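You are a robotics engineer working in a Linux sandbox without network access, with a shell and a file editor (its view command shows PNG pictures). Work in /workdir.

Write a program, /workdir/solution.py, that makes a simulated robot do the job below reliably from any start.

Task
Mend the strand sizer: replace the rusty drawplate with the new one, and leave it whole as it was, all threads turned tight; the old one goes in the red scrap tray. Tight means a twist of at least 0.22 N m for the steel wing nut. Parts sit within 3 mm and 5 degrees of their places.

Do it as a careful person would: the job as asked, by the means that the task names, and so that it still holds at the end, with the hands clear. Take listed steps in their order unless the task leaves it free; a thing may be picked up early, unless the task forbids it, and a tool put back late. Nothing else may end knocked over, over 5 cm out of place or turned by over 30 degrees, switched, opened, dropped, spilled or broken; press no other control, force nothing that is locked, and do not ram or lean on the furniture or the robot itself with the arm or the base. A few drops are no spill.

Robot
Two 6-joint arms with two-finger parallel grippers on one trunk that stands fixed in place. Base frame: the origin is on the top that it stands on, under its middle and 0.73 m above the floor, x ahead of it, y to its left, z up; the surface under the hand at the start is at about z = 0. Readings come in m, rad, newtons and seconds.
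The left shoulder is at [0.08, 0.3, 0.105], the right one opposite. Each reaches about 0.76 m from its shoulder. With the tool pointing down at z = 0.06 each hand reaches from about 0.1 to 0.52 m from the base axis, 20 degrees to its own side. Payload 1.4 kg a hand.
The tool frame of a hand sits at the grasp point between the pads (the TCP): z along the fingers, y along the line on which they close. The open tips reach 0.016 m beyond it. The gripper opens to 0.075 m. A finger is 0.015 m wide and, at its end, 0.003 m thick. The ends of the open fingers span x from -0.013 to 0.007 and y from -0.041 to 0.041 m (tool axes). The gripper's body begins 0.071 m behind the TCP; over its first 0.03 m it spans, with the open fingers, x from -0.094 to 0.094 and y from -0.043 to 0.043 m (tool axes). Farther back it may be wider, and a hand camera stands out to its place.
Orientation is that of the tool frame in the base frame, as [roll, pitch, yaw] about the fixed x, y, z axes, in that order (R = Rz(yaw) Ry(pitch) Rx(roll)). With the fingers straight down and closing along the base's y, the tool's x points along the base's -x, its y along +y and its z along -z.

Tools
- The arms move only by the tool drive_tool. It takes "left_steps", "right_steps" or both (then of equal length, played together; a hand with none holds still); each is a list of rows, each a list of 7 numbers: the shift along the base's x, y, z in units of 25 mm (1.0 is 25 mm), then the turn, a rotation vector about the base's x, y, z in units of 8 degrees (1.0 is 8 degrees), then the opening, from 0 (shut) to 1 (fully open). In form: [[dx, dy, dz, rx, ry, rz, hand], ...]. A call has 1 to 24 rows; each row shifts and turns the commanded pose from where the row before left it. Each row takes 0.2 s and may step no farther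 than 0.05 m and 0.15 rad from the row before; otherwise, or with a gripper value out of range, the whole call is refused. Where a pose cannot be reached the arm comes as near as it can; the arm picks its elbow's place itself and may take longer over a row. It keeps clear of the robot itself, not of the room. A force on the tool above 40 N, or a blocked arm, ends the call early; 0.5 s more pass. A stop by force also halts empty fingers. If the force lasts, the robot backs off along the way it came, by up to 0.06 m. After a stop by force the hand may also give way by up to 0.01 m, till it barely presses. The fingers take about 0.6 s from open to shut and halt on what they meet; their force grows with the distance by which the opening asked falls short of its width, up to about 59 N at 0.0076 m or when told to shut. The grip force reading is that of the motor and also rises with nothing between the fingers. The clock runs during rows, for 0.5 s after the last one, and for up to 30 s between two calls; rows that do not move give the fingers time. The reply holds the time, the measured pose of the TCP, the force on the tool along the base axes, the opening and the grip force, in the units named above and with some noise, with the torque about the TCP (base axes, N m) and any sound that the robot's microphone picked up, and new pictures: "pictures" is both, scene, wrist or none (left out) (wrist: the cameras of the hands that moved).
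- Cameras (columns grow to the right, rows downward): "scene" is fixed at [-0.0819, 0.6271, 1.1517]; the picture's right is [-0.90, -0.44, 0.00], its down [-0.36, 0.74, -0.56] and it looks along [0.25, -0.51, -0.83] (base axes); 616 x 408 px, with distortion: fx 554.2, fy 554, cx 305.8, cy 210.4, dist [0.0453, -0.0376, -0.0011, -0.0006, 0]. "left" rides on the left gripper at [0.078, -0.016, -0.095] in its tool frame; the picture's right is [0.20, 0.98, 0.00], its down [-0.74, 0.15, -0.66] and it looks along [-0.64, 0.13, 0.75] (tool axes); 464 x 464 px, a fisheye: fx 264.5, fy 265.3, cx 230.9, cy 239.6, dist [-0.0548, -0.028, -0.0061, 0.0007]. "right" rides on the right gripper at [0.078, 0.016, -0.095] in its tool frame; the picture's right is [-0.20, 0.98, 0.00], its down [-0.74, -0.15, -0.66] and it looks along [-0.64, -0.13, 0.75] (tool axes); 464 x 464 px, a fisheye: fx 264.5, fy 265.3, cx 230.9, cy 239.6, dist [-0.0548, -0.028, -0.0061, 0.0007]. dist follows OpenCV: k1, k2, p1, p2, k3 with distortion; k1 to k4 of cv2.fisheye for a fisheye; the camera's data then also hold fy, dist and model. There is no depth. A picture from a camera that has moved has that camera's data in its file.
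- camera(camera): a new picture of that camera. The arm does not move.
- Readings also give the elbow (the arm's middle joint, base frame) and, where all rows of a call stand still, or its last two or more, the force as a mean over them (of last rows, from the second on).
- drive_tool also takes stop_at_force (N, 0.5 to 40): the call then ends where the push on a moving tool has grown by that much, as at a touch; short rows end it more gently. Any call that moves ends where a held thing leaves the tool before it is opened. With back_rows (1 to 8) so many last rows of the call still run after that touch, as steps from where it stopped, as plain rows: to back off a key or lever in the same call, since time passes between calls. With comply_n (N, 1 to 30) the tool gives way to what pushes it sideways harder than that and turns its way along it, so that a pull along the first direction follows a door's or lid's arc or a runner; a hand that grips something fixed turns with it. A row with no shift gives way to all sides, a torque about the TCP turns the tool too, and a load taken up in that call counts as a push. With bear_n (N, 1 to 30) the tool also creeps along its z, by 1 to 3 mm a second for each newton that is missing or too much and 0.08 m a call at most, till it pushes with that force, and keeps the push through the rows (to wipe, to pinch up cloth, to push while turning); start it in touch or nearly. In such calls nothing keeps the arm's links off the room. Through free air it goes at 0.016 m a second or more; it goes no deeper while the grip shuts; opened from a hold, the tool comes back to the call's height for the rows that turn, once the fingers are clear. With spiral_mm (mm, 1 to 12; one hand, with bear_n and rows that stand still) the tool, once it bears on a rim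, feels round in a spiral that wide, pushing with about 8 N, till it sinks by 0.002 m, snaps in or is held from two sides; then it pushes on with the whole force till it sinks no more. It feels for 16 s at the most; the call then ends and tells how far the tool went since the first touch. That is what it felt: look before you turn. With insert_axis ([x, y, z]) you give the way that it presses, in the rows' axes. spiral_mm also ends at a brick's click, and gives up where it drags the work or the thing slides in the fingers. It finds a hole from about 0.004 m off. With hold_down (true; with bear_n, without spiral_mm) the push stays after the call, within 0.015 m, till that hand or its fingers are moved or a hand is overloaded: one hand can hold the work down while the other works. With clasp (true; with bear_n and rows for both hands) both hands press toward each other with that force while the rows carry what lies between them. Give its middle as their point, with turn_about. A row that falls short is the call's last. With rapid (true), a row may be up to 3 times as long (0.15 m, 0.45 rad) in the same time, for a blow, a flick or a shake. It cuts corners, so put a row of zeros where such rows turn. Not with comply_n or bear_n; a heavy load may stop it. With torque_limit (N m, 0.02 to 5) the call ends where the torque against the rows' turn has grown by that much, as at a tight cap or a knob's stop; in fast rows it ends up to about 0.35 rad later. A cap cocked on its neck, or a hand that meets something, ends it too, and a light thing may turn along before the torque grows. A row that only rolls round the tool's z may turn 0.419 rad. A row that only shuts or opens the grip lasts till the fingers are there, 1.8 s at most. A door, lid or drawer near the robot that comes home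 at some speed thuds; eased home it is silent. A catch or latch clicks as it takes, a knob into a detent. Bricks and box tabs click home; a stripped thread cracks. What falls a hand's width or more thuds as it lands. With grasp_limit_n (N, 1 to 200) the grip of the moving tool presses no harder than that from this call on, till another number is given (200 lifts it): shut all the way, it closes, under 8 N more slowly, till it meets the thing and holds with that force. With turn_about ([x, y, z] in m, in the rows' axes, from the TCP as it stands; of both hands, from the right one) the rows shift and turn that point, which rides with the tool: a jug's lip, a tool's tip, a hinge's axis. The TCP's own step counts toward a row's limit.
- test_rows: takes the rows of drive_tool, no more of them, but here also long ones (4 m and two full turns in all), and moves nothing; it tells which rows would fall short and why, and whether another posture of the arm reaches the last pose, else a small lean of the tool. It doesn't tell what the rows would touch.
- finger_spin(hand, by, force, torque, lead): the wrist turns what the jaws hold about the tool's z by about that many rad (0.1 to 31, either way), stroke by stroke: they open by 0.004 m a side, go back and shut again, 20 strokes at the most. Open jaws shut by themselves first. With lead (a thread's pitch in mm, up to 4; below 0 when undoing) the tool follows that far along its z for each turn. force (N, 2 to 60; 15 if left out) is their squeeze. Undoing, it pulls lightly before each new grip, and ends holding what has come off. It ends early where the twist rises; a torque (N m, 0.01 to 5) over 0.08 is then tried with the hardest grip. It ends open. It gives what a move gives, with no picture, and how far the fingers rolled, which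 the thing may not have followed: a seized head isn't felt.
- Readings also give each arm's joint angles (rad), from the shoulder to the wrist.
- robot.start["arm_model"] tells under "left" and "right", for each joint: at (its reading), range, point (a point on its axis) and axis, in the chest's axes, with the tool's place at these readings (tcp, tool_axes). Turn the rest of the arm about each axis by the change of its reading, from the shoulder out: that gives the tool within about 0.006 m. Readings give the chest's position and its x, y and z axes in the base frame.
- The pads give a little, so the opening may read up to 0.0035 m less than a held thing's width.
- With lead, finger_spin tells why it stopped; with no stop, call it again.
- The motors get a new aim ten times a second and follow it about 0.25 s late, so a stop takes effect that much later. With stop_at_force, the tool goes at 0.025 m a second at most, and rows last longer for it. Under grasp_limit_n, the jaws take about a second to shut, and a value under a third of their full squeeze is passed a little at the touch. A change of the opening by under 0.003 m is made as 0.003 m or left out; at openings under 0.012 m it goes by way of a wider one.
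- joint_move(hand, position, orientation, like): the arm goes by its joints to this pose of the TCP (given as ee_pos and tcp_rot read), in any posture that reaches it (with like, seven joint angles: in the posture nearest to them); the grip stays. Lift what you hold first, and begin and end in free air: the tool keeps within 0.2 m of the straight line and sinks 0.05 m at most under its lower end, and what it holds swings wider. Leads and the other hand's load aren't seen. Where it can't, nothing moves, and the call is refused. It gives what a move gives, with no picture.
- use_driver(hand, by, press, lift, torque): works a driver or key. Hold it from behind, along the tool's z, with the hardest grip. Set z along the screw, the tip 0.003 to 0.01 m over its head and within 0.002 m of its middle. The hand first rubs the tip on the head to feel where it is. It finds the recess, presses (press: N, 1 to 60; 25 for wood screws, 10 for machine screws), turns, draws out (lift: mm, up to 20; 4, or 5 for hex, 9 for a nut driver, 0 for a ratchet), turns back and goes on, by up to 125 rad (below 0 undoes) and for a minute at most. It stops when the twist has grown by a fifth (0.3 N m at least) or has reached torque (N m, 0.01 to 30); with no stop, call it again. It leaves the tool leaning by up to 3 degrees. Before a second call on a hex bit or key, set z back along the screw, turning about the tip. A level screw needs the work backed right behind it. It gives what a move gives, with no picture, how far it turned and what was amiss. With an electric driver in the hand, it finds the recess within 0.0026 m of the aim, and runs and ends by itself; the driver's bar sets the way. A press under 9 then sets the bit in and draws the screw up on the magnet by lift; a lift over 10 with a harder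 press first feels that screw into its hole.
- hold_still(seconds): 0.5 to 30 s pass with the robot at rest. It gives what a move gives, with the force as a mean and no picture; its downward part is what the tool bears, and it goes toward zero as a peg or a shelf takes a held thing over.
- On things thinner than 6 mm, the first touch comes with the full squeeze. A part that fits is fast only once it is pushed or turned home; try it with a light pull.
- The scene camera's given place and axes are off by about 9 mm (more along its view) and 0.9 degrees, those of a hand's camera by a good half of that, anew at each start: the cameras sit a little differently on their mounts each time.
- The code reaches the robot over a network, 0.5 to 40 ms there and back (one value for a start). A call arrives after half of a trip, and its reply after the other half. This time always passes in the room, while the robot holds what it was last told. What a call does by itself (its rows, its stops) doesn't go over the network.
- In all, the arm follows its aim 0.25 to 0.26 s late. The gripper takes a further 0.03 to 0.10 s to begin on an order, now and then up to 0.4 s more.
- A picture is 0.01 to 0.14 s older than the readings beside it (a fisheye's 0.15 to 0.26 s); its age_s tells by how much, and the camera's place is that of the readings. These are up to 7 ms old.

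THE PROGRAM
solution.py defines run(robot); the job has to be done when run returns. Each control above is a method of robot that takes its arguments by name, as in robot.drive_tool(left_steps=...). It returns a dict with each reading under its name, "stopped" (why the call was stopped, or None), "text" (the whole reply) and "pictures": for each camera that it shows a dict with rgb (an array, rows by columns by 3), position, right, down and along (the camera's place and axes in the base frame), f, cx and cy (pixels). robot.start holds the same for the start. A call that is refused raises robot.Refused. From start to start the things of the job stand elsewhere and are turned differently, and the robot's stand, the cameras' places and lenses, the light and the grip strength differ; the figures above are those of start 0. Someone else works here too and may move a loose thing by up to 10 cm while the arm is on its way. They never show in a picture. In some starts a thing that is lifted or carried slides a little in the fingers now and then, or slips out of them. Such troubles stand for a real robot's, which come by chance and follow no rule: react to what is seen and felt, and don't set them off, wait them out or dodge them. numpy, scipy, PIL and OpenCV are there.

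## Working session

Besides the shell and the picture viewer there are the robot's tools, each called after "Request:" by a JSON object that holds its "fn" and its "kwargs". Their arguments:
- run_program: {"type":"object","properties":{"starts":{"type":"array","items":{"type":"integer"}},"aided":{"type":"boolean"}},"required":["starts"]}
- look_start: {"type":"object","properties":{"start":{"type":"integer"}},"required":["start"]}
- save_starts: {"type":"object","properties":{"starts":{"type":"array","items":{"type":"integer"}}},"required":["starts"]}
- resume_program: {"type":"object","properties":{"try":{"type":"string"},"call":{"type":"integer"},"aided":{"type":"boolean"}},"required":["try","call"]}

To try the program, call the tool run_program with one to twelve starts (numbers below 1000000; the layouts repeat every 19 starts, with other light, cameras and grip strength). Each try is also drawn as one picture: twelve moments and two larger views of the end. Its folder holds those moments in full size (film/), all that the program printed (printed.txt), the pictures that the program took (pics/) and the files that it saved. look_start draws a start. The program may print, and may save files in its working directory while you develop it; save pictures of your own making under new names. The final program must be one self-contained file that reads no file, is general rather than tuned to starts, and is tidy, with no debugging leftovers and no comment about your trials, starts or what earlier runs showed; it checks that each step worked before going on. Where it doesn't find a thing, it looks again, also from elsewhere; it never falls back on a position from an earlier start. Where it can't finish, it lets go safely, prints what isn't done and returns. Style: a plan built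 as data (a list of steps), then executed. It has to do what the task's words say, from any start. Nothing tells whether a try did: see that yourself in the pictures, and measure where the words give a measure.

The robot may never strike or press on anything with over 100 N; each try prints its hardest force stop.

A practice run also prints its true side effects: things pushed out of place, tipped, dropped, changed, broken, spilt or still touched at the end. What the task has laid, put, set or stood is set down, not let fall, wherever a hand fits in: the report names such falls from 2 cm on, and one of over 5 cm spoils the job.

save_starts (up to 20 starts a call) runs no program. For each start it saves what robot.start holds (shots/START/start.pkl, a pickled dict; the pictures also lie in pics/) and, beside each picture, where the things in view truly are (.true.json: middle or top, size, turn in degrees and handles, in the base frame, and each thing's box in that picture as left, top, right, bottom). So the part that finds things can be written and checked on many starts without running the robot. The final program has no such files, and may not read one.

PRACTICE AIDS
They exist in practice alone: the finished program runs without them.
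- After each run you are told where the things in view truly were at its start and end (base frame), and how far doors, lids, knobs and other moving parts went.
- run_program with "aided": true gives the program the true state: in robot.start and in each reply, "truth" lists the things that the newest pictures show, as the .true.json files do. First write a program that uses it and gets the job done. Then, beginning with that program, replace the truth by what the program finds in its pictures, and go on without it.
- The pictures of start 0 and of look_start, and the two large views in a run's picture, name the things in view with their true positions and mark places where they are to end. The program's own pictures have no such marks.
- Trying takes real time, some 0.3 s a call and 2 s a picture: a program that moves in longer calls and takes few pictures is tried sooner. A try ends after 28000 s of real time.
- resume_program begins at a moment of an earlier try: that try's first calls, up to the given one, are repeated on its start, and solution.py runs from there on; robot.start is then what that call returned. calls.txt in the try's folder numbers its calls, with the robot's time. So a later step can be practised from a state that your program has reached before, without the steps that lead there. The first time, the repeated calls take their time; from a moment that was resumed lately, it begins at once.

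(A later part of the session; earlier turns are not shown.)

```bash
cd /workdir && cat src/g_job.py
```

```text
from f_bench import *  # dev


# ---------------------------------------------------------------- moving about

REST_HEIGHT, VIEW_HEIGHT, BERTH = 0.165, 0.185, 9 * MM
MEETING = (0.24, 0, 0.195)  # where the two hands meet, in the robot's frame


def swept(tools, gap, load=None, held=None):
    """Points all over a hand and its load, at each of these tool poses."""
    points = np.vstack([hand_points(gap)] + ([carry(held, load.points)] if load else []))
    return np.vstack([carry(tool, points) for tool in tools])


class Mover:
    """Takes the hands about the bench, one at a time, and looks for things."""

    def __init__(self, robot):
        self.robot, self.bench = robot, Bench()
        self.arms = [Arm(robot, side) for side in ("left", "right")]

    def nearest(self, at):
        return min(self.arms, key=lambda arm: arm.polar(pose(at))[1])

    def travel(self, arm, goal):
        for other in self.arms:
            if other is not arm:
                self.rest(other)
        self.go(arm, goal)

    def crowding(self, arm, tools):
        """By how much, in sum, the hand and its load come too close to the bench and its things at these poses."""
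        points = swept(tools, arm.gap, arm.load, arm.held)
        return (BERTH - np.minimum(self.bench.clearances(points, arm.load), points[:, 2])).clip(0).sum()

    def route(self, arm, goal):
        """The lowest level way round the shoulder to above a pose that is not crowded, or else the least crowded."""
        start, best, least = arm.tool, None, np.inf
        ends, lowest = (arm.polar(start), arm.polar(goal)), max(start[2, 3], goal[2, 3])
        way, turn = np.linalg.norm((goal - start)[:2, 3]), np.linalg.norm((ends[1] - ends[0])[2:])
        stations = np.linspace(*ends, 3 + 2 * int(max(way / 0.022, turn / 0.3)))
        bow = np.outer(np.sin(np.linspace(0, np.pi, len(stations))), (0, 1, 0, 0, 0))
        for outward, height in product((0, -0.08, 0.05), np.arange(lowest, max(lowest + MM, 0.196), 0.006)):
            path = [arm.at_polar(height, *station) for station in stations + outward * bow]
            if self.crowding(arm, path) < 0.9 * least:
                with suppress(Trouble):
                    path = [arm.eased(tool)[0] for tool in path]
                    if (crowding := self.crowding(arm, path)) < 0.9 * least:
                        best, least = path, crowding
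            if not least:
                break
        return best, least

    def go(self, arm, goal):
        """Go up, round the shoulder and down to a pose."""
        path, arm.resting = self.route(arm, goal)[0], False
        if path is None:
            raise Trouble(f"the {arm.side} arm finds no way")
        legs = [path[:1]] if path[0][2, 3] > arm.tool[2, 3] + 4 * MM else []
        legs += [path[2::2], [goal]] if path[0][2, 3] > goal[2, 3] + 4 * MM else [[*path[2:-1:2], goal]]
        for leg in legs:
            arm.unhindered(arm.move(*leg, stride=0.028 if arm.load else 0.035))
        arm.arrive()

    def rest(self, arm):
        if not arm.resting:
            self.go(arm, arm.drawn_in(REST_HEIGHT, -10 * DEG, 0))
            arm.resting = True

    def withdraw(self):
        for arm in self.arms:
            self.rest(arm)

    def scene_view(self):
        self.withdraw()
        view = View(self.robot.camera(camera="scene")["pictures"]["scene"])
        view.pose = self.arms[0].stand @ view.read
        return view

    def sweep(self, arm, azimuth=45):
        """Pictures from a raised hand, from the robot's middle round to the hand's own side."""
        for roll in (45, -25, -90):
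            self.travel(arm, arm.drawn_in(VIEW_HEIGHT, azimuth * DEG, roll * DEG))
            yield self.bench.look(arm)

    def close_views(self, at, size):
        """Pictures of something of this size at a point, from close by and from three sides."""
        arm, views = self.nearest(at), []
        azimuth, radius = arm.polar(pose(at))[:2]
        for roll in (-60, 0, 60):
            for height in np.arange(min(at[2] + 0.045 + size / 2, REST_HEIGHT), 0.2, 0.01):
                tool = arm.at_polar(height, azimuth, np.clip(radius, 0.14, 0.45), roll * DEG) @ pose(EX * -0.02)
                if arm.strain(tool) < 0.5 and self.bench.clearance(swept(arm.eased(tool)[:1], 0.075)) > 15 * MM:
                    self.travel(arm, tool)
                    if arm.grip < 1 and not arm.load:
                        arm.open(0.075)
                    views.append(self.bench.look(arm))
                    break
        return views

    def views(self):
        """Pictures of the whole bench, from one place after another."""
        yield self.scene_view()
        for azimuth, arm in product((5, 30), self.arms[::-1]):
            yield from self.sweep(arm, azimuth)

    def find(self, thing, views):
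        """Find the tray or the rack in these pictures, or else anywhere on the bench."""
        if not (self.bench.find(views, thing) or any(self.bench.find([view], thing) for view in self.views())):
            raise Trouble(f"the {thing.name} is nowhere to be seen")

    def find_sizer(self):
        bench = self.bench
        for view in self.views():
            fit = spot(view, bench.landmark()[0], "green", 94 * MM, bench.parts["clamp bar"].size[:2], least=0.4)
            if fit:
                eye, seen = view.pose[:3, 3], fit.found[:3, 3]
                sizer = pose(eye + (seen - eye) * eye[2] / (eye[2] - seen[2]), upright(fit.found))
                for arm in self.arms:
                    arm.anchor(sizer, on_top(20 * MM, 2 * DEG, 2 * MM))
                bench.sizer.place, bench.robot.place = pose(), inv(sizer)
                view.pose = inv(sizer) @ view.pose
                bench.bare |= plain_cells(view)[0]
                return
        raise Trouble("the sizer is nowhere to be seen")

    def survey(self):
        """Find the sizer, the tray, the rack with the new plate, and the bench's bare places."""
        bench = self.bench
        if bench.sizer.place is None:
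            for arm in self.arms:
                bench.know_fingers(arm, View(self.robot.start["pictures"][arm.side]))
            self.find_sizer()
        views = [view for arm in self.arms for view in self.sweep(arm)]
        bench.robot.place = motion(np.mean([arm.state[arm.STAND] for arm in self.arms], axis=0)) @ self.arms[0].stand
        bench.find_leaflet(views)
        for thing in (bench.rack, bench.tray):
            self.find(thing, views)

    def within_reach(self, at):
        ahead = carry(inv(self.bench.robot.place), at)[0]
        return ahead > -0.06 and 0.11 < self.nearest(at).polar(pose(at))[1] < 0.56

    def tours(self, part):
        """Sets of pictures that between them show all places where a part may have got to."""
        yield self.close_views(np.r_[part.last_known[:2], 0.06], part.size.max())
        for arm in sorted(self.arms, key=lambda arm: arm is not self.nearest(part.last_known)):
            yield list(self.sweep(arm))
        for at in box((0, 0.1), both(0.09), [0.11]):
            yield self.close_views(np.array(at), part.size.max())
        yield [self.scene_view()]

    def in_seat(self, part, seat, play):
        """Whether a part has fallen into a seat close to where it was lost, or has got caught there."""
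        if np.linalg.norm((part.last_known - seat[:3, 3])[:2]) > 0.04:
            return False
        views = self.close_views(carry(seat, part.middle), part.size.max())
        if part.thin:
            return any(self.bench.seated(view, part, seat, play) for view in views)
        return self.bench.identify(views, part, [seat @ spin(yaw * DEG) for yaw in range(0, 180 if part.pieces is NUT else 1, 12)])

    def seek(self, part):
        """Find a part that has slipped or was moved. It may be in its seat, or lie anywhere and anyhow."""
        bench, size, tried = self.bench, part.size.max(), []
        if self.in_seat(part, part.seat, 0.5 * MM) or part is bench.new and self.in_seat(part, bench.rack.place @ RACKED, 6 * MM):
            return
        for views in self.tours(part):
            oddities = [(area / (0.1 + np.linalg.norm((at - part.last_known)[:2])), at) for view in views
                        for area, at in bench.oddities(view, part) if area > size * part.size[2] / 8 and self.within_reach(at)]
            for _, at in sorted(oddities, key=lambda oddity: -oddity[0])[:4]:
                if all(np.linalg.norm((at - other)[:2]) > 0.2 * size + 5 * MM for other in tried):
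                    tried.append(at)
                    close = self.close_views(at, size)
                    spots = [spot for view in close for _, spot in bench.oddities(view, part)]
                    spots = [spot for spot in spots if np.linalg.norm((spot - at)[:2]) < 0.5 * size + 0.015]
                    if spots and bench.identify(close, part, bench.guesses(part, np.median(spots, axis=0))):
                        return
        raise Trouble(f"the {part.name} is nowhere to be seen")


# ---------------------------------------------------------------- taking and placing parts

class Handler(Mover):
    """Takes parts, and sets them down on the bench or into their places."""

    def holder(self, part):
        return next((arm for arm in self.arms if arm.load is part), None)

    def choose(self, part, *places):
        """The arm and the grasp that serve best to take a part and to bring it to these places."""
        bench, charted, floor = self.bench, self.bench.charted(), part.lowest(part.place) - 0.3 * MM
        # These two are modelled too large, so a slight overlap with them is only a drawback.
        rough = [thing for thing in (bench.robot, bench.leaflet) if thing.place is not None]

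        def cost(arm, grasp, place):
            first = place @ grasp.tool
            roll, points = abs(arm.polar(first)[2]), swept([first], grasp.opening)
            if first[2, 2] > -0.72 or roll > MOST_ROLL - 5 * DEG or points[:, 2].min() < floor:
                return np.inf
            room, loose = bench.clearance(points + EZ * 2 * MM, part, *rough), np.min([thing.distance(points) for thing in rough], 0)
            if room < 0.5 * MM or (loose == 0).mean() > 0.1:
                return np.inf
            room = min(room, loose.min())
            tools = [place @ grasp.tool for place in places]
            if part.round or grasp.makeshift:
                tools = [arm.at_polar(tool[2, 3], *arm.polar(tool)[:2]) for tool in tools]
            onward = sum(4 * arm.strain(tool) + 0.3 * arm.polar(tool)[1] for tool in tools)
            if grasp.makeshift:
                left = tipping(self.stance(part, grasp, inv(grasp.tool)))
                onward = min(onward, 1) + grasp.makeshift + 3 * max(0, left - 30 * DEG) * (not part.thin)
            return (4 * arm.strain(first) + 0.3 * arm.polar(first)[1] + onward
                    + 0.01 * roll + slant(first) + 3 * abs(grasp.tool[1, 3])
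                    + 20 * max(0, 12 * MM - room) + 200 * max(0, 3 * MM - room) + 30 * (loose == 0).mean()
                    + sum(0.5 * (apart(tool, first, 0.05) < 0.01) for tool in part.tried)
                    + (not part.mounted) * (1 - at_cells(charted, points[points[:, 2] < first[2, 3] + 0.11]).mean()))

        least, best = np.inf, None
        for grasp in part.grasps + ([] if part.mounted else sorted(part.makeshifts(), key=lambda grasp: grasp.makeshift)):
            turns = [0] if part.round or part.mounted or grasp.makeshift else [0, np.pi]
            for arm, turn in product(self.arms, turns) if grasp.makeshift < least else ():
                value = cost(arm, grasp, part.place @ spin(turn))
                if value < least:
                    least, best = value, (arm, grasp, part.place @ spin(turn))
        if best is None:
            bench.forget(part)
            raise Trouble(f"no hand gets at the {part.name}")
        arm, grasp, part.place = best
        return arm, grasp

    @staticmethod
    def beyond(part, place, tool, way):
        """The shift this way that takes the fingertips from round a part to just clear of it and of its stud."""
        points = carry(place, part.shape.corners)
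        if part.round and place[2, 3] > POST_TOP:
            points = np.vstack([points, [*place[:2, 3], STUD_TOP]])
        return way * (((points - tool[:3, 3]) @ way).max() + TIP + 10 * MM)

    def above(self, part, place, tool):
        return self.beyond(part, place, tool, unit(EZ - tool[:3, 1] * tool[2, 1]))

    def way_out(self, part, place, tool):
        """The poses by which the hand leaves a part. A finger that lies under it goes out level, so as not to lift it."""
        if abs(tool[2, 1]) < 0.5:
            return [shifted(tool, self.above(part, place, tool))]
        clear = shifted(tool, self.beyond(part, place, tool, unit(tool[:3, 2] * (-1, -1, 0))) + EZ * MM)
        return [clear, shifted(clear, EZ * 0.02), shifted(levelled(clear), EZ * 0.045)]

    def reach_for(self, arm, part, grasp):
        """Bring the open fingers round a part, steering by pictures."""
        rise = self.above(part, part.place, part.place @ grasp.tool)
        self.travel(arm, shifted(part.place @ grasp.tool, rise))
        arm.open(grasp.opening)
        self.watch(arm, part)
        arm.settle(shifted(part.place @ grasp.tool, rise), 2 * MM)
        arm.unhindered(arm.creep(shifted(part.place @ grasp.tool, unit(rise) * 2 * MM), 12 * MM, stop_at_force=25))
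        self.watch(arm, part, strict=not grasp.makeshift)
        arm.settle(part.place @ grasp.tool, MM)

    def watch(self, arm, part, strict=True):
        """Take a picture, and see where exactly a loose part is."""
        view = self.bench.look(arm)
        if not (part.mounted or self.bench.follow(view, part)) and strict:
            self.bench.forget(part)
            raise Trouble(f"the {part.name} is not where it was")

    @staticmethod
    def grip(arm, part, grasp):
        arm.open(grasp.width + 4 * MM, max(grasp.width - 9 * MM, 0), grasp_limit_n=200)
        if not max(-4.5 * MM, 0.7 * MM - grasp.width) < arm.gap - grasp.width < 2 * MM:
            raise Trouble(f"the fingers did not close on the {part.name}")

    def lift(self, arm, part, grasp, place):
        """Draw a gripped part straight up from a place till it is free, and see how it has come along."""
        arm.load, arm.grasp, arm.held = part, grasp, inv(arm.tool) @ place
        if part.thin:
            self.bench.look(arm, just_gripped=True)
        self.draw_up(arm)
        self.bench.look(arm)

    @staticmethod
    def draw_up(arm):
        part, place = arm.load, arm.tool @ arm.held
        threaded = np.linalg.norm((place - part.home)[:2, 3]) < 0.01
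        rise = part.entry + 10 * MM - place[2, 3] if threaded else min(0.026, REST_HEIGHT - arm.tool[2, 3])
        if rise > 2 * MM:
            arm.unhindered(arm.creep(shifted(arm.tool, EZ * rise), 8 * MM, stop_at_force=30))

    def pick(self, part, *places):
        """The arm that holds a part, after picking it up if none does."""
< truncated lines 291-449 >
...lamp bar"], []
        if bar.mounted:
            porter, grasp = self.choose(bar, self.freed(bar))
            reserved = [copy(bar)]
            reserved[0].place = self.parking(porter, bar, grasp, inv(grasp.tool))
        place = self.parking(arm, part, arm.grasp, arm.held, reserved)
        self.bench.shunned.append(place[:3, 3])
        self.travel(arm, shifted(levelled(place @ inv(arm.held)), EZ * 0.03))
        self.bench.look(arm)
        self.set_down(arm, place)
        self.bench.shunned.pop()
        place = arm.tool @ arm.held
        if part.thin:
            self.lay_down(arm, place[:3, 0])
        elif tipping(place) < 70 * DEG:
            self.release(arm, pose([*place[:2, 3], part.lowest(place)], upright(place)))
        else:
            self.release(arm, place)
        self.watch(arm, part)

    @staticmethod
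    def freed(part, by=6 * MM):
        """A part's place straight above its home, just free of the sizer."""
        return pose([*part.home[:2, 3], part.entry + by])

    def sidestep(self, arm):
        """Take a plate to the side of the sizer, so that it passes the studs at a distance."""
        beside = shifted(self.freed(arm.load, 10 * MM), EX * np.sign(arm.shoulder[0]) * 0.045)
        self.travel(arm, beside @ inv(arm.held))
        self.bench.look(arm)

    def square_up(self, arm):
        """Stand a plate on the sizer's base, where it cannot fall between the slack fingers, and grip it anew."""
        part, grasp = arm.load, arm.grasp
        stand = shifted(part.home, EX * np.sign(arm.shoulder[0]) * 0.031)
        self.sidestep(arm)
        arm.unhindered(arm.move(shifted(stand, EZ * 0.02) @ inv(arm.held), stride=0.015))
        self.bench.look(arm)
        self.set_down(arm, stand, 15 * MM)
        arm.relax()
        stand = upright(pose([*(arm.tool @ arm.held)[:2, 3], stand[2, 3]], arm.tool @ arm.held))
        arm.open(grasp.width + 4 * MM)
        arm.settle(stand @ grasp.tool)
        self.grip(arm, part, grasp)
        self.lift(arm, part, grasp, stand)

    @staticmethod
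    def aim(arm, place, aside=0.0):
        """The tool pose that brings the load to a place, or some mm aside. A round part keeps its turn."""
        if arm.load.round:
            place = pose(place[:3, 3], upright(arm.tool @ arm.held))
        return shifted(place, EY * aside * MM) @ inv(arm.held)

    def insert(self, arm, roll=0.0):
        """Bring the load over its place, line it up by pictures and lower it till it is seated. Where it catches,
        it is drawn up and tried anew, also a little to either side."""
        part = arm.load
        if part.thin and np.linalg.norm((arm.tool @ arm.held)[:2, 3]) > 0.01:
            self.sidestep(arm)
        over = self.freed(part, 10 * MM) @ inv(arm.held)
        self.travel(arm, arm.at_polar(over[2, 3], *arm.polar(over)[:2], roll) if part.round else over)
        entered, catch, seated = (-7 * MM, 6, 9 * MM) if part.thin else (-4 * MM, 12, 3.5 * MM)
        for aside in (0, 0, 1.5, -1.5):
            for rise, within in ((7 * MM, MM), (4 * MM, 0.6 * MM)):
                self.bench.look(arm)
                if part.thin and apart(inv(arm.grasp.tool), arm.held, 0.07) > 14 * MM:
                    raise Trouble(f"the {part.name} sits askew in the fingers")
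                arm.settle(self.aim(arm, self.freed(part, rise), aside), within)
            free = arm.force[2] + catch
            if (self.lower(arm, self.aim(arm, self.freed(part, entered), aside), 2 * MM) < MM and arm.force[2] < free
                    and self.lower(arm, self.aim(arm, part.seat)) < seated):
                return
            self.draw_up(arm)
        raise Trouble(f"the {part.name} does not go in")


# ---------------------------------------------------------------- the steps of the job

STROKE_END, WINGS_PASS = 90 * DEG, 64 * MM


class Job(Handler):

    def take_off(self, part):
        """Set a part on the bench, unless it stands there already."""
        if self.holder(part) or part.lowest(part.place) > 4 * MM or slant(part.place) > 3 * DEG:
            self.park(self.pick(part, self.freed(part)))

    def put_on(self, part):
        if not part.mounted:
            arm = self.take(part, self.freed(part), part.home)
            self.insert(arm)
            self.release(arm, part.home)
            if not self.bench.seated(self.bench.look(arm), part, part.home):
                self.bench.forget(part)
                raise Trouble(f"the {part.name} does not sit in its place")
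        part.place, part.mounted = part.home, True

    def in_tray(self, part):
        corners = carry(inv(self.bench.tray.place) @ part.place, part.shape.corners)
        return (abs(corners) < self.bench.tray.size * (0.5, 0.5, 1) + 5 * MM).all()

    def scrap(self, part):
        """Lay the plate in the tray. If it has fallen in, one try is made to lay it down anew."""
        if self.holder(part) or part.fell or not self.in_tray(part):
            part.fell = False
            arm = self.pick(part, *[self.freed(part)] * part.mounted, self.bench.tray.place)
            if np.linalg.norm(arm.tool[:2, 3]) < 0.03 and not arm.grasp.makeshift:
                self.sidestep(arm)
            self.into_tray(arm)
            self.watch(arm, part)
            if not self.in_tray(part):
                raise Trouble(f"the {part.name} does not lie in the tray")

    def into_tray(self, arm):
        tray, stance = self.bench.tray, self.stance(arm.load, arm.grasp, arm.held)
        foot = pose((0 if arm.grasp.makeshift else -24 * MM, 0, 4 * MM))
        stand = min((foot @ spin(turn) @ stance for turn in (0, np.pi)),
                    key=lambda stand: abs(arm.polar(tray.place @ stand @ inv(arm.held))[2]))
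        self.travel(arm, shifted(tray.place @ stand, EZ * 0.04) @ inv(arm.held))
        view = self.bench.look(arm)
        if not self.bench.follow(view, tray):
            self.find(tray, [view])
            raise Trouble("the tray is not where it was")
        arm.settle(shifted(tray.place @ stand, EZ * 0.03) @ inv(arm.held), 2 * MM)
        if self.lower(arm, tray.place @ stand @ inv(arm.held), 8 * MM) > 12 * MM:
            raise Trouble("the plate did not reach the tray's floor")
        self.lay_down(arm, tray.place[:3, 0])

    # ---- the wing nuts

    @staticmethod
    def on_nut(arm, part, roll):
        at = carry(part.place, part.grasps[0].tool[:3, 3])
        return arm.at_polar(at[2], *arm.polar(pose(at))[:2], roll)

    def rolling(self, arm, part, to, lead=0.0):
        """The commands that roll the hand round a stud, rising by `lead` for each rad."""
        start = arm.polar(arm.tool)[2]
        rolls = np.linspace(start, to, 2 + int(abs(to - start) / 0.402))[1:]
        return arm.way(arm.aim, [shifted(self.on_nut(arm, part, roll), EZ * lead * (roll - start)) for roll in rolls])

    def stroke(self, arm, part, to, limit):
        """Turn a gripped nut along its thread. Tells why the turn stopped short, or None."""
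        start, lead = arm.polar(arm.tool)[2], PITCH / (2 * np.pi)
        stopped = arm.drive(self.rolling(arm, part, to, lead), torque_limit=limit)
        turned = arm.polar(arm.tool)[2] - start
        part.place = shifted(part.place @ spin(turned), EZ * lead * turned)
        return stopped

    def regrip(self, arm, part, roll):
        """Open wide, roll back over the wings and take the hub again."""
        aims = [arm.aim] + self.rolling(arm, part, roll)
        arm.unhindered(arm.drive(aims, [WINGS_PASS / 0.075] * len(aims)))
        self.grip(arm, part, part.grasps[0])

    @staticmethod
    def wing_roll(arm, part, way):
        """The roll at which the fingers lie along the wings, at the start of a stroke this way round."""
        roll = heading(part.place[:3, 0]) - arm.azimuth(part.place[:3, 3])
        return wrap(roll + way * 30 * DEG, np.pi) - way * 30 * DEG

    def take_hub(self, part, way):
        """Take a nut that is on its stud by its hub. Where the wings were misjudged, a light grip finds the way."""
        arm, grasp = self.nearest(part.place[:3, 3]), part.grasps[0]
        over = self.above(part, part.place, part.place @ grasp.tool)
        self.travel(arm, shifted(self.on_nut(arm, part, self.wing_roll(arm, part, way)), over))
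        arm.open(WINGS_PASS)
        self.bench.look(arm)
        roll = arm.polar(arm.tool)[2]
        arm.settle(shifted(self.on_nut(arm, part, roll), over), 2 * MM)
        arm.unhindered(arm.creep(shifted(self.on_nut(arm, part, roll), EZ * 2 * MM), 12 * MM, stop_at_force=25))
        self.bench.follow_nut(self.bench.look(arm), part)
        for _ in range(7):
            roll = self.wing_roll(arm, part, way)
            arm.unhindered(arm.drive(self.rolling(arm, part, roll)))
            arm.settle(self.on_nut(arm, part, roll), MM)
            arm.open(0, grasp_limit_n=8)
            if arm.gap < grasp.width - 6 * MM:
                self.bench.forget(part)
                raise Trouble(f"the {part.name} is not on its stud")
            if arm.gap < grasp.width + 1.5 * MM:
                self.grip(arm, part, grasp)
                return arm
            arm.open(WINGS_PASS)
            part.place = part.place @ spin(27 * DEG)
        raise Trouble(f"the fingers do not get at the hub of the {part.name}")

    @staticmethod
    def comes_off(arm):
        """Whether the gripped nut follows a light pull."""
        start, aim = arm.tool, arm.aim
        arm.creep(shifted(start, EZ * 7 * MM), 3.5 * MM)
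        if arm.tool[2, 3] - start[2, 3] > 4 * MM:
            return True
        arm.drive(arm.line(arm.aim, aim, 7 * MM))
        return False

    def unscrew(self, part):
        if part.mounted:
            arm = self.take_hub(part, 1)
            for _ in range(20):
                stopped = self.stroke(arm, part, STROKE_END, 0.35)
                if (stopped or part.place[2, 3] > THREAD_TOP - 2 * MM) and self.comes_off(arm):
                    self.lift(arm, part, part.grasps[0], shifted(self.bench.forget(part), EZ * 6 * MM))
                    break
                arm.unhindered(stopped)
                self.regrip(arm, part, -STROKE_END)
            else:
                raise Trouble(f"the {part.name} does not come off")
        self.take_off(part)

    def screw_on(self, part):
        if part.mounted:
            arm = self.take_hub(part, -1)
        else:
            arm = self.take(part, self.freed(part))
            self.insert(arm, STROKE_END)
            arm.relax()
            part.place = pose(part.seat[:3, 3], upright(arm.tool @ arm.held))
        for _ in range(20):
            stopped = self.stroke(arm, part, -STROKE_END, 0.3)
            if arm.load and self.comes_off(arm):
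                self.bench.forget(part)
                raise Trouble(f"the {part.name} does not catch its thread")
            part.mounted, arm.load = True, None
            if stopped:
                break
            self.regrip(arm, part, STROKE_END)
        else:
            raise Trouble(f"the {part.name} does not get tight")
        if part.place[2, 3] > part.home[2, 3] + 3 * MM:
            raise Trouble(f"the {part.name} stopped short of its collar")
        self.tighten(arm, part)
        arm.relax()
        arm.open(part.grasps[0].width + 6 * MM, WINGS_PASS)
        arm.unhindered(arm.move(shifted(arm.tool, self.above(part, part.place, arm.tool)), stride=0.015))
        self.bench.follow_nut(self.bench.look(arm), part)

    @staticmethod
    def tighten(arm, part):
        """Turn on in small steps till the twist is well over what is asked."""
        enough = max(arm.torque[2] + 0.35, 0.5)
        for _ in range(15):
            arm.unhindered(arm.drive([arm.aim @ spin(4 * DEG)] * 3))
            print('   tz', arm.torque[2], np.degrees(arm.polar(arm.tool)[2]))  # dev
            if arm.torque[2] > enough:
                return
        raise Trouble(f"the {part.name} does not get tight")

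    # ---- going through the plan

    def clear_hands(self):
        """Bring each working hand up into free air; an empty one opens first."""
        for arm in self.arms:
            if arm.load:
                self.draw_up(arm)
            elif not arm.resting:
                arm.open(min(arm.gap + 0.02, 0.075))
                arm.move(shifted(arm.tool, EZ * np.clip(0.155 - arm.tool[2, 3], 0.005, 0.05)), stride=0.015)
            if abs(arm.tool[2, 1]) > 0.5:
                arm.move(shifted(levelled(arm.tool), EZ * 0.01))

    def recover(self, afresh):
        """After a trouble: free the hands and find what is lost. To start `afresh`, a load is set down. The new
        plate would fall flat, and is gripped anew instead."""
        self.clear_hands()
        for arm in self.arms:
            if arm.load is self.bench.new and not arm.grasp.makeshift:
                self.square_up(arm)
            elif afresh and arm.load and not arm.load.thin:
                self.park(arm)
        for part in self.bench.parts.values():
            if part.place is None and not self.holder(part) and not (part is self.bench.new and self.bench.racked):
                self.seek(part)
                if part.off_seat() < 4 * MM:
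                    part.place, part.mounted = pose(part.seat[:3, 3], part.place if part.round else None), True

    def attempt(self, action, *arguments):
        """Do something, and anew after each trouble. Tells whether it is done."""
        for tried in range(8):
            try:
                if tried:
                    self.recover(afresh=tried % 3 == 0)
                action(*arguments)
                return True
            except (Trouble, self.robot.Refused, ValueError, cv2.error) as trouble:
                print(f"Trouble: {trouble}")
                import traceback; traceback.print_exc() if not isinstance(trouble, Trouble) else 0  # dev
        return False

    def let_go(self):
        """Set down what is held, and draw both hands back."""
        self.clear_hands()
        for arm in self.arms:
            if arm.load:
                self.park(arm)
        self.withdraw()


PLAN = [
    ("survey", None),
    ("unscrew", "right wing nut"),
    ("unscrew", "left wing nut"),
    ("take_off", "left collar"),
    ("take_off", "right collar"),
    ("take_off", "clamp bar"),
    ("scrap", "rusty plate"),
    ("put_on", "new plate"),
    ("put_on", "clamp bar"),
    ("put_on", "right collar"),
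    ("put_on", "left collar"),
    ("screw_on", "left wing nut"),
    ("screw_on", "right wing nut"),
    ("withdraw", None),
]


def run(robot):
    job = Job(robot)
    for index, (step, name) in enumerate(PLAN):
        if not job.attempt(getattr(job, step), *([job.bench.parts[name]] if name else [])):
            job.attempt(job.let_go)
            print("Not done:", "; ".join(f"{step} {name or ''}".replace("_", " ").strip() for step, name in PLAN[index:]))
            return
    print("The sizer is mended, and the rusty plate lies in the scrap tray.")
```

```bash
cd /workdir && sed -n 286,455p src/g_job.py
```

```text
        if rise > 2 * MM:
            arm.unhindered(arm.creep(shifted(arm.tool, EZ * rise), 8 * MM, stop_at_force=30))

    def pick(self, part, *places):
        """The arm that holds a part, after picking it up if none does."""
        if not self.holder(part):
            arm, grasp = self.choose(part, *places)
            part.tried.append(part.place @ grasp.tool)
            self.reach_for(arm, part, grasp)
            place = self.bench.forget(part)
            self.grip(arm, part, grasp)
            self.lift(arm, part, grasp, place)
            part.tried = []
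        return self.holder(part)

    def take(self, part, *places):
        """The arm that holds a part properly. One that lies awkwardly or far off is first set up near its home."""
        for _ in range(3):
            arm = self.pick(part, *places)
            over = arm.at_polar(part.entry + 0.02, *arm.polar(part.home)[:2])
            stretched = part.round and arm is not self.nearest(part.home[:3, 3]) and arm.strain(over) > 3 * DEG
            if not (arm.grasp.makeshift or stretched):
                return arm
            if part.thin and carry(arm.held, part.middle)[0] > 30 * MM and abs(arm.held[0, 1]) > 0.93:
                self.square_up(self.hand_over(arm))
            else:
                self.park(arm)
        raise Trouble(f"no hand takes the {part.name} properly")

    def hand_over(self, giver):
        """Pass a plate that is held by its edges, near its far end, to the other hand, which takes it by its faces."""
        part, shown, (taker,) = giver.load, copy(giver.load), set(self.arms) - {giver}
        inward = (90 if giver.side == "right" else -90) * DEG
        self.travel(giver, self.bench.robot.place @ downward(MEETING, 0, 45 * DEG, inward))
        self.bench.look(giver)
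        grasp = min((grasp for grasp in part.grasps if grasp.tool[1, 3]), key=lambda grasp: (
            4 * taker.strain(self.freed(part, 10 * MM) @ grasp.tool) + slant(grasp.tool) + 0.1 * abs(taker.polar(grasp.tool)[2])))
        flips = [pose(part.middle, np.diag([a, b, a * b])) @ pose(-part.middle) for a, b in product((-1, 1), repeat=2)]
        shown.place = max((giver.tool @ giver.held @ flip for flip in flips),
                          key=lambda place: place[2, 2] + (place @ grasp.tool)[:3, 0] @ giver.tool[:3, 0])
        try:
            self.go(taker, shown.place @ grasp.tool @ pose(EZ * -0.04))
            taker.open(grasp.opening)
            for back in (32 * MM, 0):
                view = self.bench.look(taker)
                view.blinds.append((fingers(giver.gap), inv(view.pose) @ giver.tool))
                self.bench.follow(view, shown)
                taker.settle(shown.place @ grasp.tool @ pose(EZ * -back), MM)
            self.grip(taker, part, grasp)
            giver.load, taker.load, taker.grasp, taker.held = None, part, grasp, inv(taker.tool) @ shown.place
        finally:
            for arm in (taker, giver):
                if not (arm.load or arm.resting):
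                    arm.open(arm.gap + 5 * MM, arm.gap + 12 * MM)
                    arm.move(arm.tool @ pose(EZ * -0.05), stride=0.015)
                    self.rest(arm)
        self.bench.look(taker, just_gripped=True)
        return taker

    @staticmethod
    def lower(arm, tool, beyond=5 * MM):
        """Go down to a pose and a little beyond, till the load bears. Tells how far above the pose that was."""
        near, stopped = shifted(tool, EZ * 5 * MM), None
        if arm.tool[2, 3] > near[2, 3] + 3 * MM:
            stopped = arm.creep(near, 8 * MM, stop_at_force=18)
        stopped = stopped or arm.creep(shifted(tool, -EZ * beyond), 2 * MM, stop_at_force=8)
        if stopped and "force" not in stopped:
            arm.unhindered(stopped)
        return arm.tool[2, 3] - tool[2, 3]

    def release(self, arm, place):
        """Let go of a load that comes to rest at this place, and draw the fingers clear of it."""
        part, grasp = arm.load, arm.grasp
        arm.relax()
        way = self.way_out(part, arm.tool @ arm.held, arm.tool)
        arm.load, part.place = None, place
        if len(way) > 1:
            arm.open(grasp.width + 6 * MM)
        else:
            arm.open(grasp.width + 4 * MM, grasp.opening)
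        arm.unhindered(arm.move(*way, stride=0.015))

    def lay_down(self, arm, toward):
        """Let go of a plate. One that stands on its edge sinks flat, leaning on a finger all the way."""
        part = arm.load
        if arm.grasp.makeshift:
            return self.release(arm, arm.tool @ arm.held)
        arm.relax()
        start, stand = arm.tool, upright(arm.tool @ arm.held)
        way = np.sign(stand[:3, 0] @ toward)
        tips, aims, gaps = start[2, 3] - stand[2, 3] - TIP, [], []
        for lean in np.repeat(np.arange(0, 91, 6), 2) * DEG:
            reach, height = part.size[2] * np.sin(lean), np.clip(part.size[2] * np.cos(lean) - 20 * MM, 6 * MM, tips)
            gap = 12 * MM + 63 * MM * np.sin(lean) ** 2
            shift = way * stand[:3, 0] * (reach + 2 * MM - gap / 2) * (lean > 0) + EZ * (height - tips)
            aims.append(arm.aim_for(shifted(start, shift)))
            gaps.append(gap / 0.075)
        arm.load, part.place = None, stand @ pose((way * 1.5 * MM, 0, 1.5 * MM), rot(EY * way * np.pi / 2))
        arm.unhindered(arm.drive(aims, gaps))
        arm.unhindered(arm.move(shifted(arm.tool, EZ * 0.06), stride=0.015))

    @staticmethod
    def stance(part, grasp, held):
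        """How a held part can be set down: upright, or as nearly so as the hand can lean. A flat plate stays flat."""
        tool, hand = inv(held), hand_points(grasp.width + 6 * MM)
        if part.thin:
            return part.laid(rot(EY * np.sign(tool[0, 2]) * np.pi / 2)) if grasp.makeshift else pose()
        lean, axis = np.arccos(np.clip(-tool[2, 2], -1, 1)), unit(np.cross(EZ, tool[:3, 2]))
        for most in np.arange(55 if part.round else 42, -1, -5) * DEG:
            place = part.laid(rot(axis * max(lean - most, 0)))
            if (carry(place @ tool, hand)[:, 2] > 0.1 * (TIP - hand[:, 2]) - MM).all():
                break
        return place

    def bare_places(self, arm, part, grasp, held, stance, reserved, span):
        """Places on bare bench for a part in this stance, those close to its home first."""
        bench = self.bench
        room, charted = bench.elbow_room(reserved), bench.charted()
        cells, lean = GRID[::4, ::4].reshape(-1, 3), slant(stance @ inv(held))
        offsets = (cells - arm.shoulder)[:, :2]
        usable = (at_cells(room, cells) > 25 * MM) & (abs(np.linalg.norm(offsets, axis=1) - 0.28) < span - 0.03 * lean)
        usable &= carry(inv(bench.robot.place), cells)[:, 0] > 0.09
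        cells, azimuths, options = cells[usable], heading(offsets[usable].T), []
        way = np.linalg.norm((cells - part.home[:3, 3])[:, :2], axis=1)
        for yaw in np.arange(-180, 180, 30 if part.round and lean < 0.3 else 15) * DEG:
            place = spin(yaw) @ stance
            tool = place @ inv(held)
            least = at_cells(room, cells[:, None] + carry(place, part.points)).min(1)
            hand = swept([tool], grasp.opening)[hand_points(0)[:, 2] > -0.11]
            known = at_cells(charted, cells[:, None] + hand).all(1)
            roll = abs(wrap(arm.polar(tool)[2] + arm.azimuth(tool[:3, 3]) - azimuths))
            inward = -lean * np.cos(heading(tool[:3, 2]) - azimuths)
            cost = way - 2 * least.clip(0, 0.04) + 0.01 * roll + 0.05 * inward
            good = known & (least > 12 * MM) & (roll < 100 * DEG) & (inward < 0.2)
            options += [(value, shifted(place, at)) for value, at in zip(cost[good], cells[good])]
        return [place for _, place in sorted(options, key=lambda option: option[0])]

    def parking(self, arm, part, grasp, held, reserved=()):
        """A place for a part with room for the hand: close by, or else farther off, or else as the part lay."""
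        stance, lying = self.stance(part, grasp, held), part.laid(grasp.lay)
        for wish, berth in (((stance, list(reserved), 0.12), 18 * MM), ((stance, [], 0.24), 10 * MM), ((lying, [], 0.2), 10 * MM)):
            awkward = []
            for place in self.bare_places(arm, part, grasp, held, *wish):
                if len(awkward) > 4 or any(np.linalg.norm((place - other)[:2, 3]) < 0.04 for other in awkward):
                    continue
                tool = place @ inv(held)
                tools = [shifted(levelled(tool), EZ * 0.03), shifted(tool, EZ * 0.02), tool, *self.way_out(part, place, tool)]
                if self.bench.clearance(swept(tools, grasp.opening), part) > berth and max(map(arm.strain, tools)) < 0.1 * DEG:
                    if arm.load is not part or self.route(arm, tools[0])[1] == 0:
                        return place
                    awkward.append(place)
            if awkward:
                return awkward[0]
        raise Trouble(f"there is no bare place for the {part.name}")

    def set_down(self, arm, place, leeway=6 * MM):
        """Lower the load from just above a place till it bears there."""
        arm.settle(shifted(place @ inv(arm.held), EZ * 0.015), 2 * MM)
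        if self.lower(arm, place @ inv(arm.held), 8 * MM) > leeway:
            raise Trouble(f"something is in the way of the {arm.load.name}")

    def park(self, arm):
        """Set the load down on the bench. The bar's place is kept free for it; a place that fails is not tried again."""
        part, bar, reserved = arm.load, self.bench.parts["clamp bar"], []
        if bar.mounted:
            porter, grasp = self.choose(bar, self.freed(bar))
            reserved = [copy(bar)]
            reserved[0].place = self.parking(porter, bar, grasp, inv(grasp.tool))
        place = self.parking(arm, part, arm.grasp, arm.held, reserved)
        self.bench.shunned.append(place[:3, 3])
```

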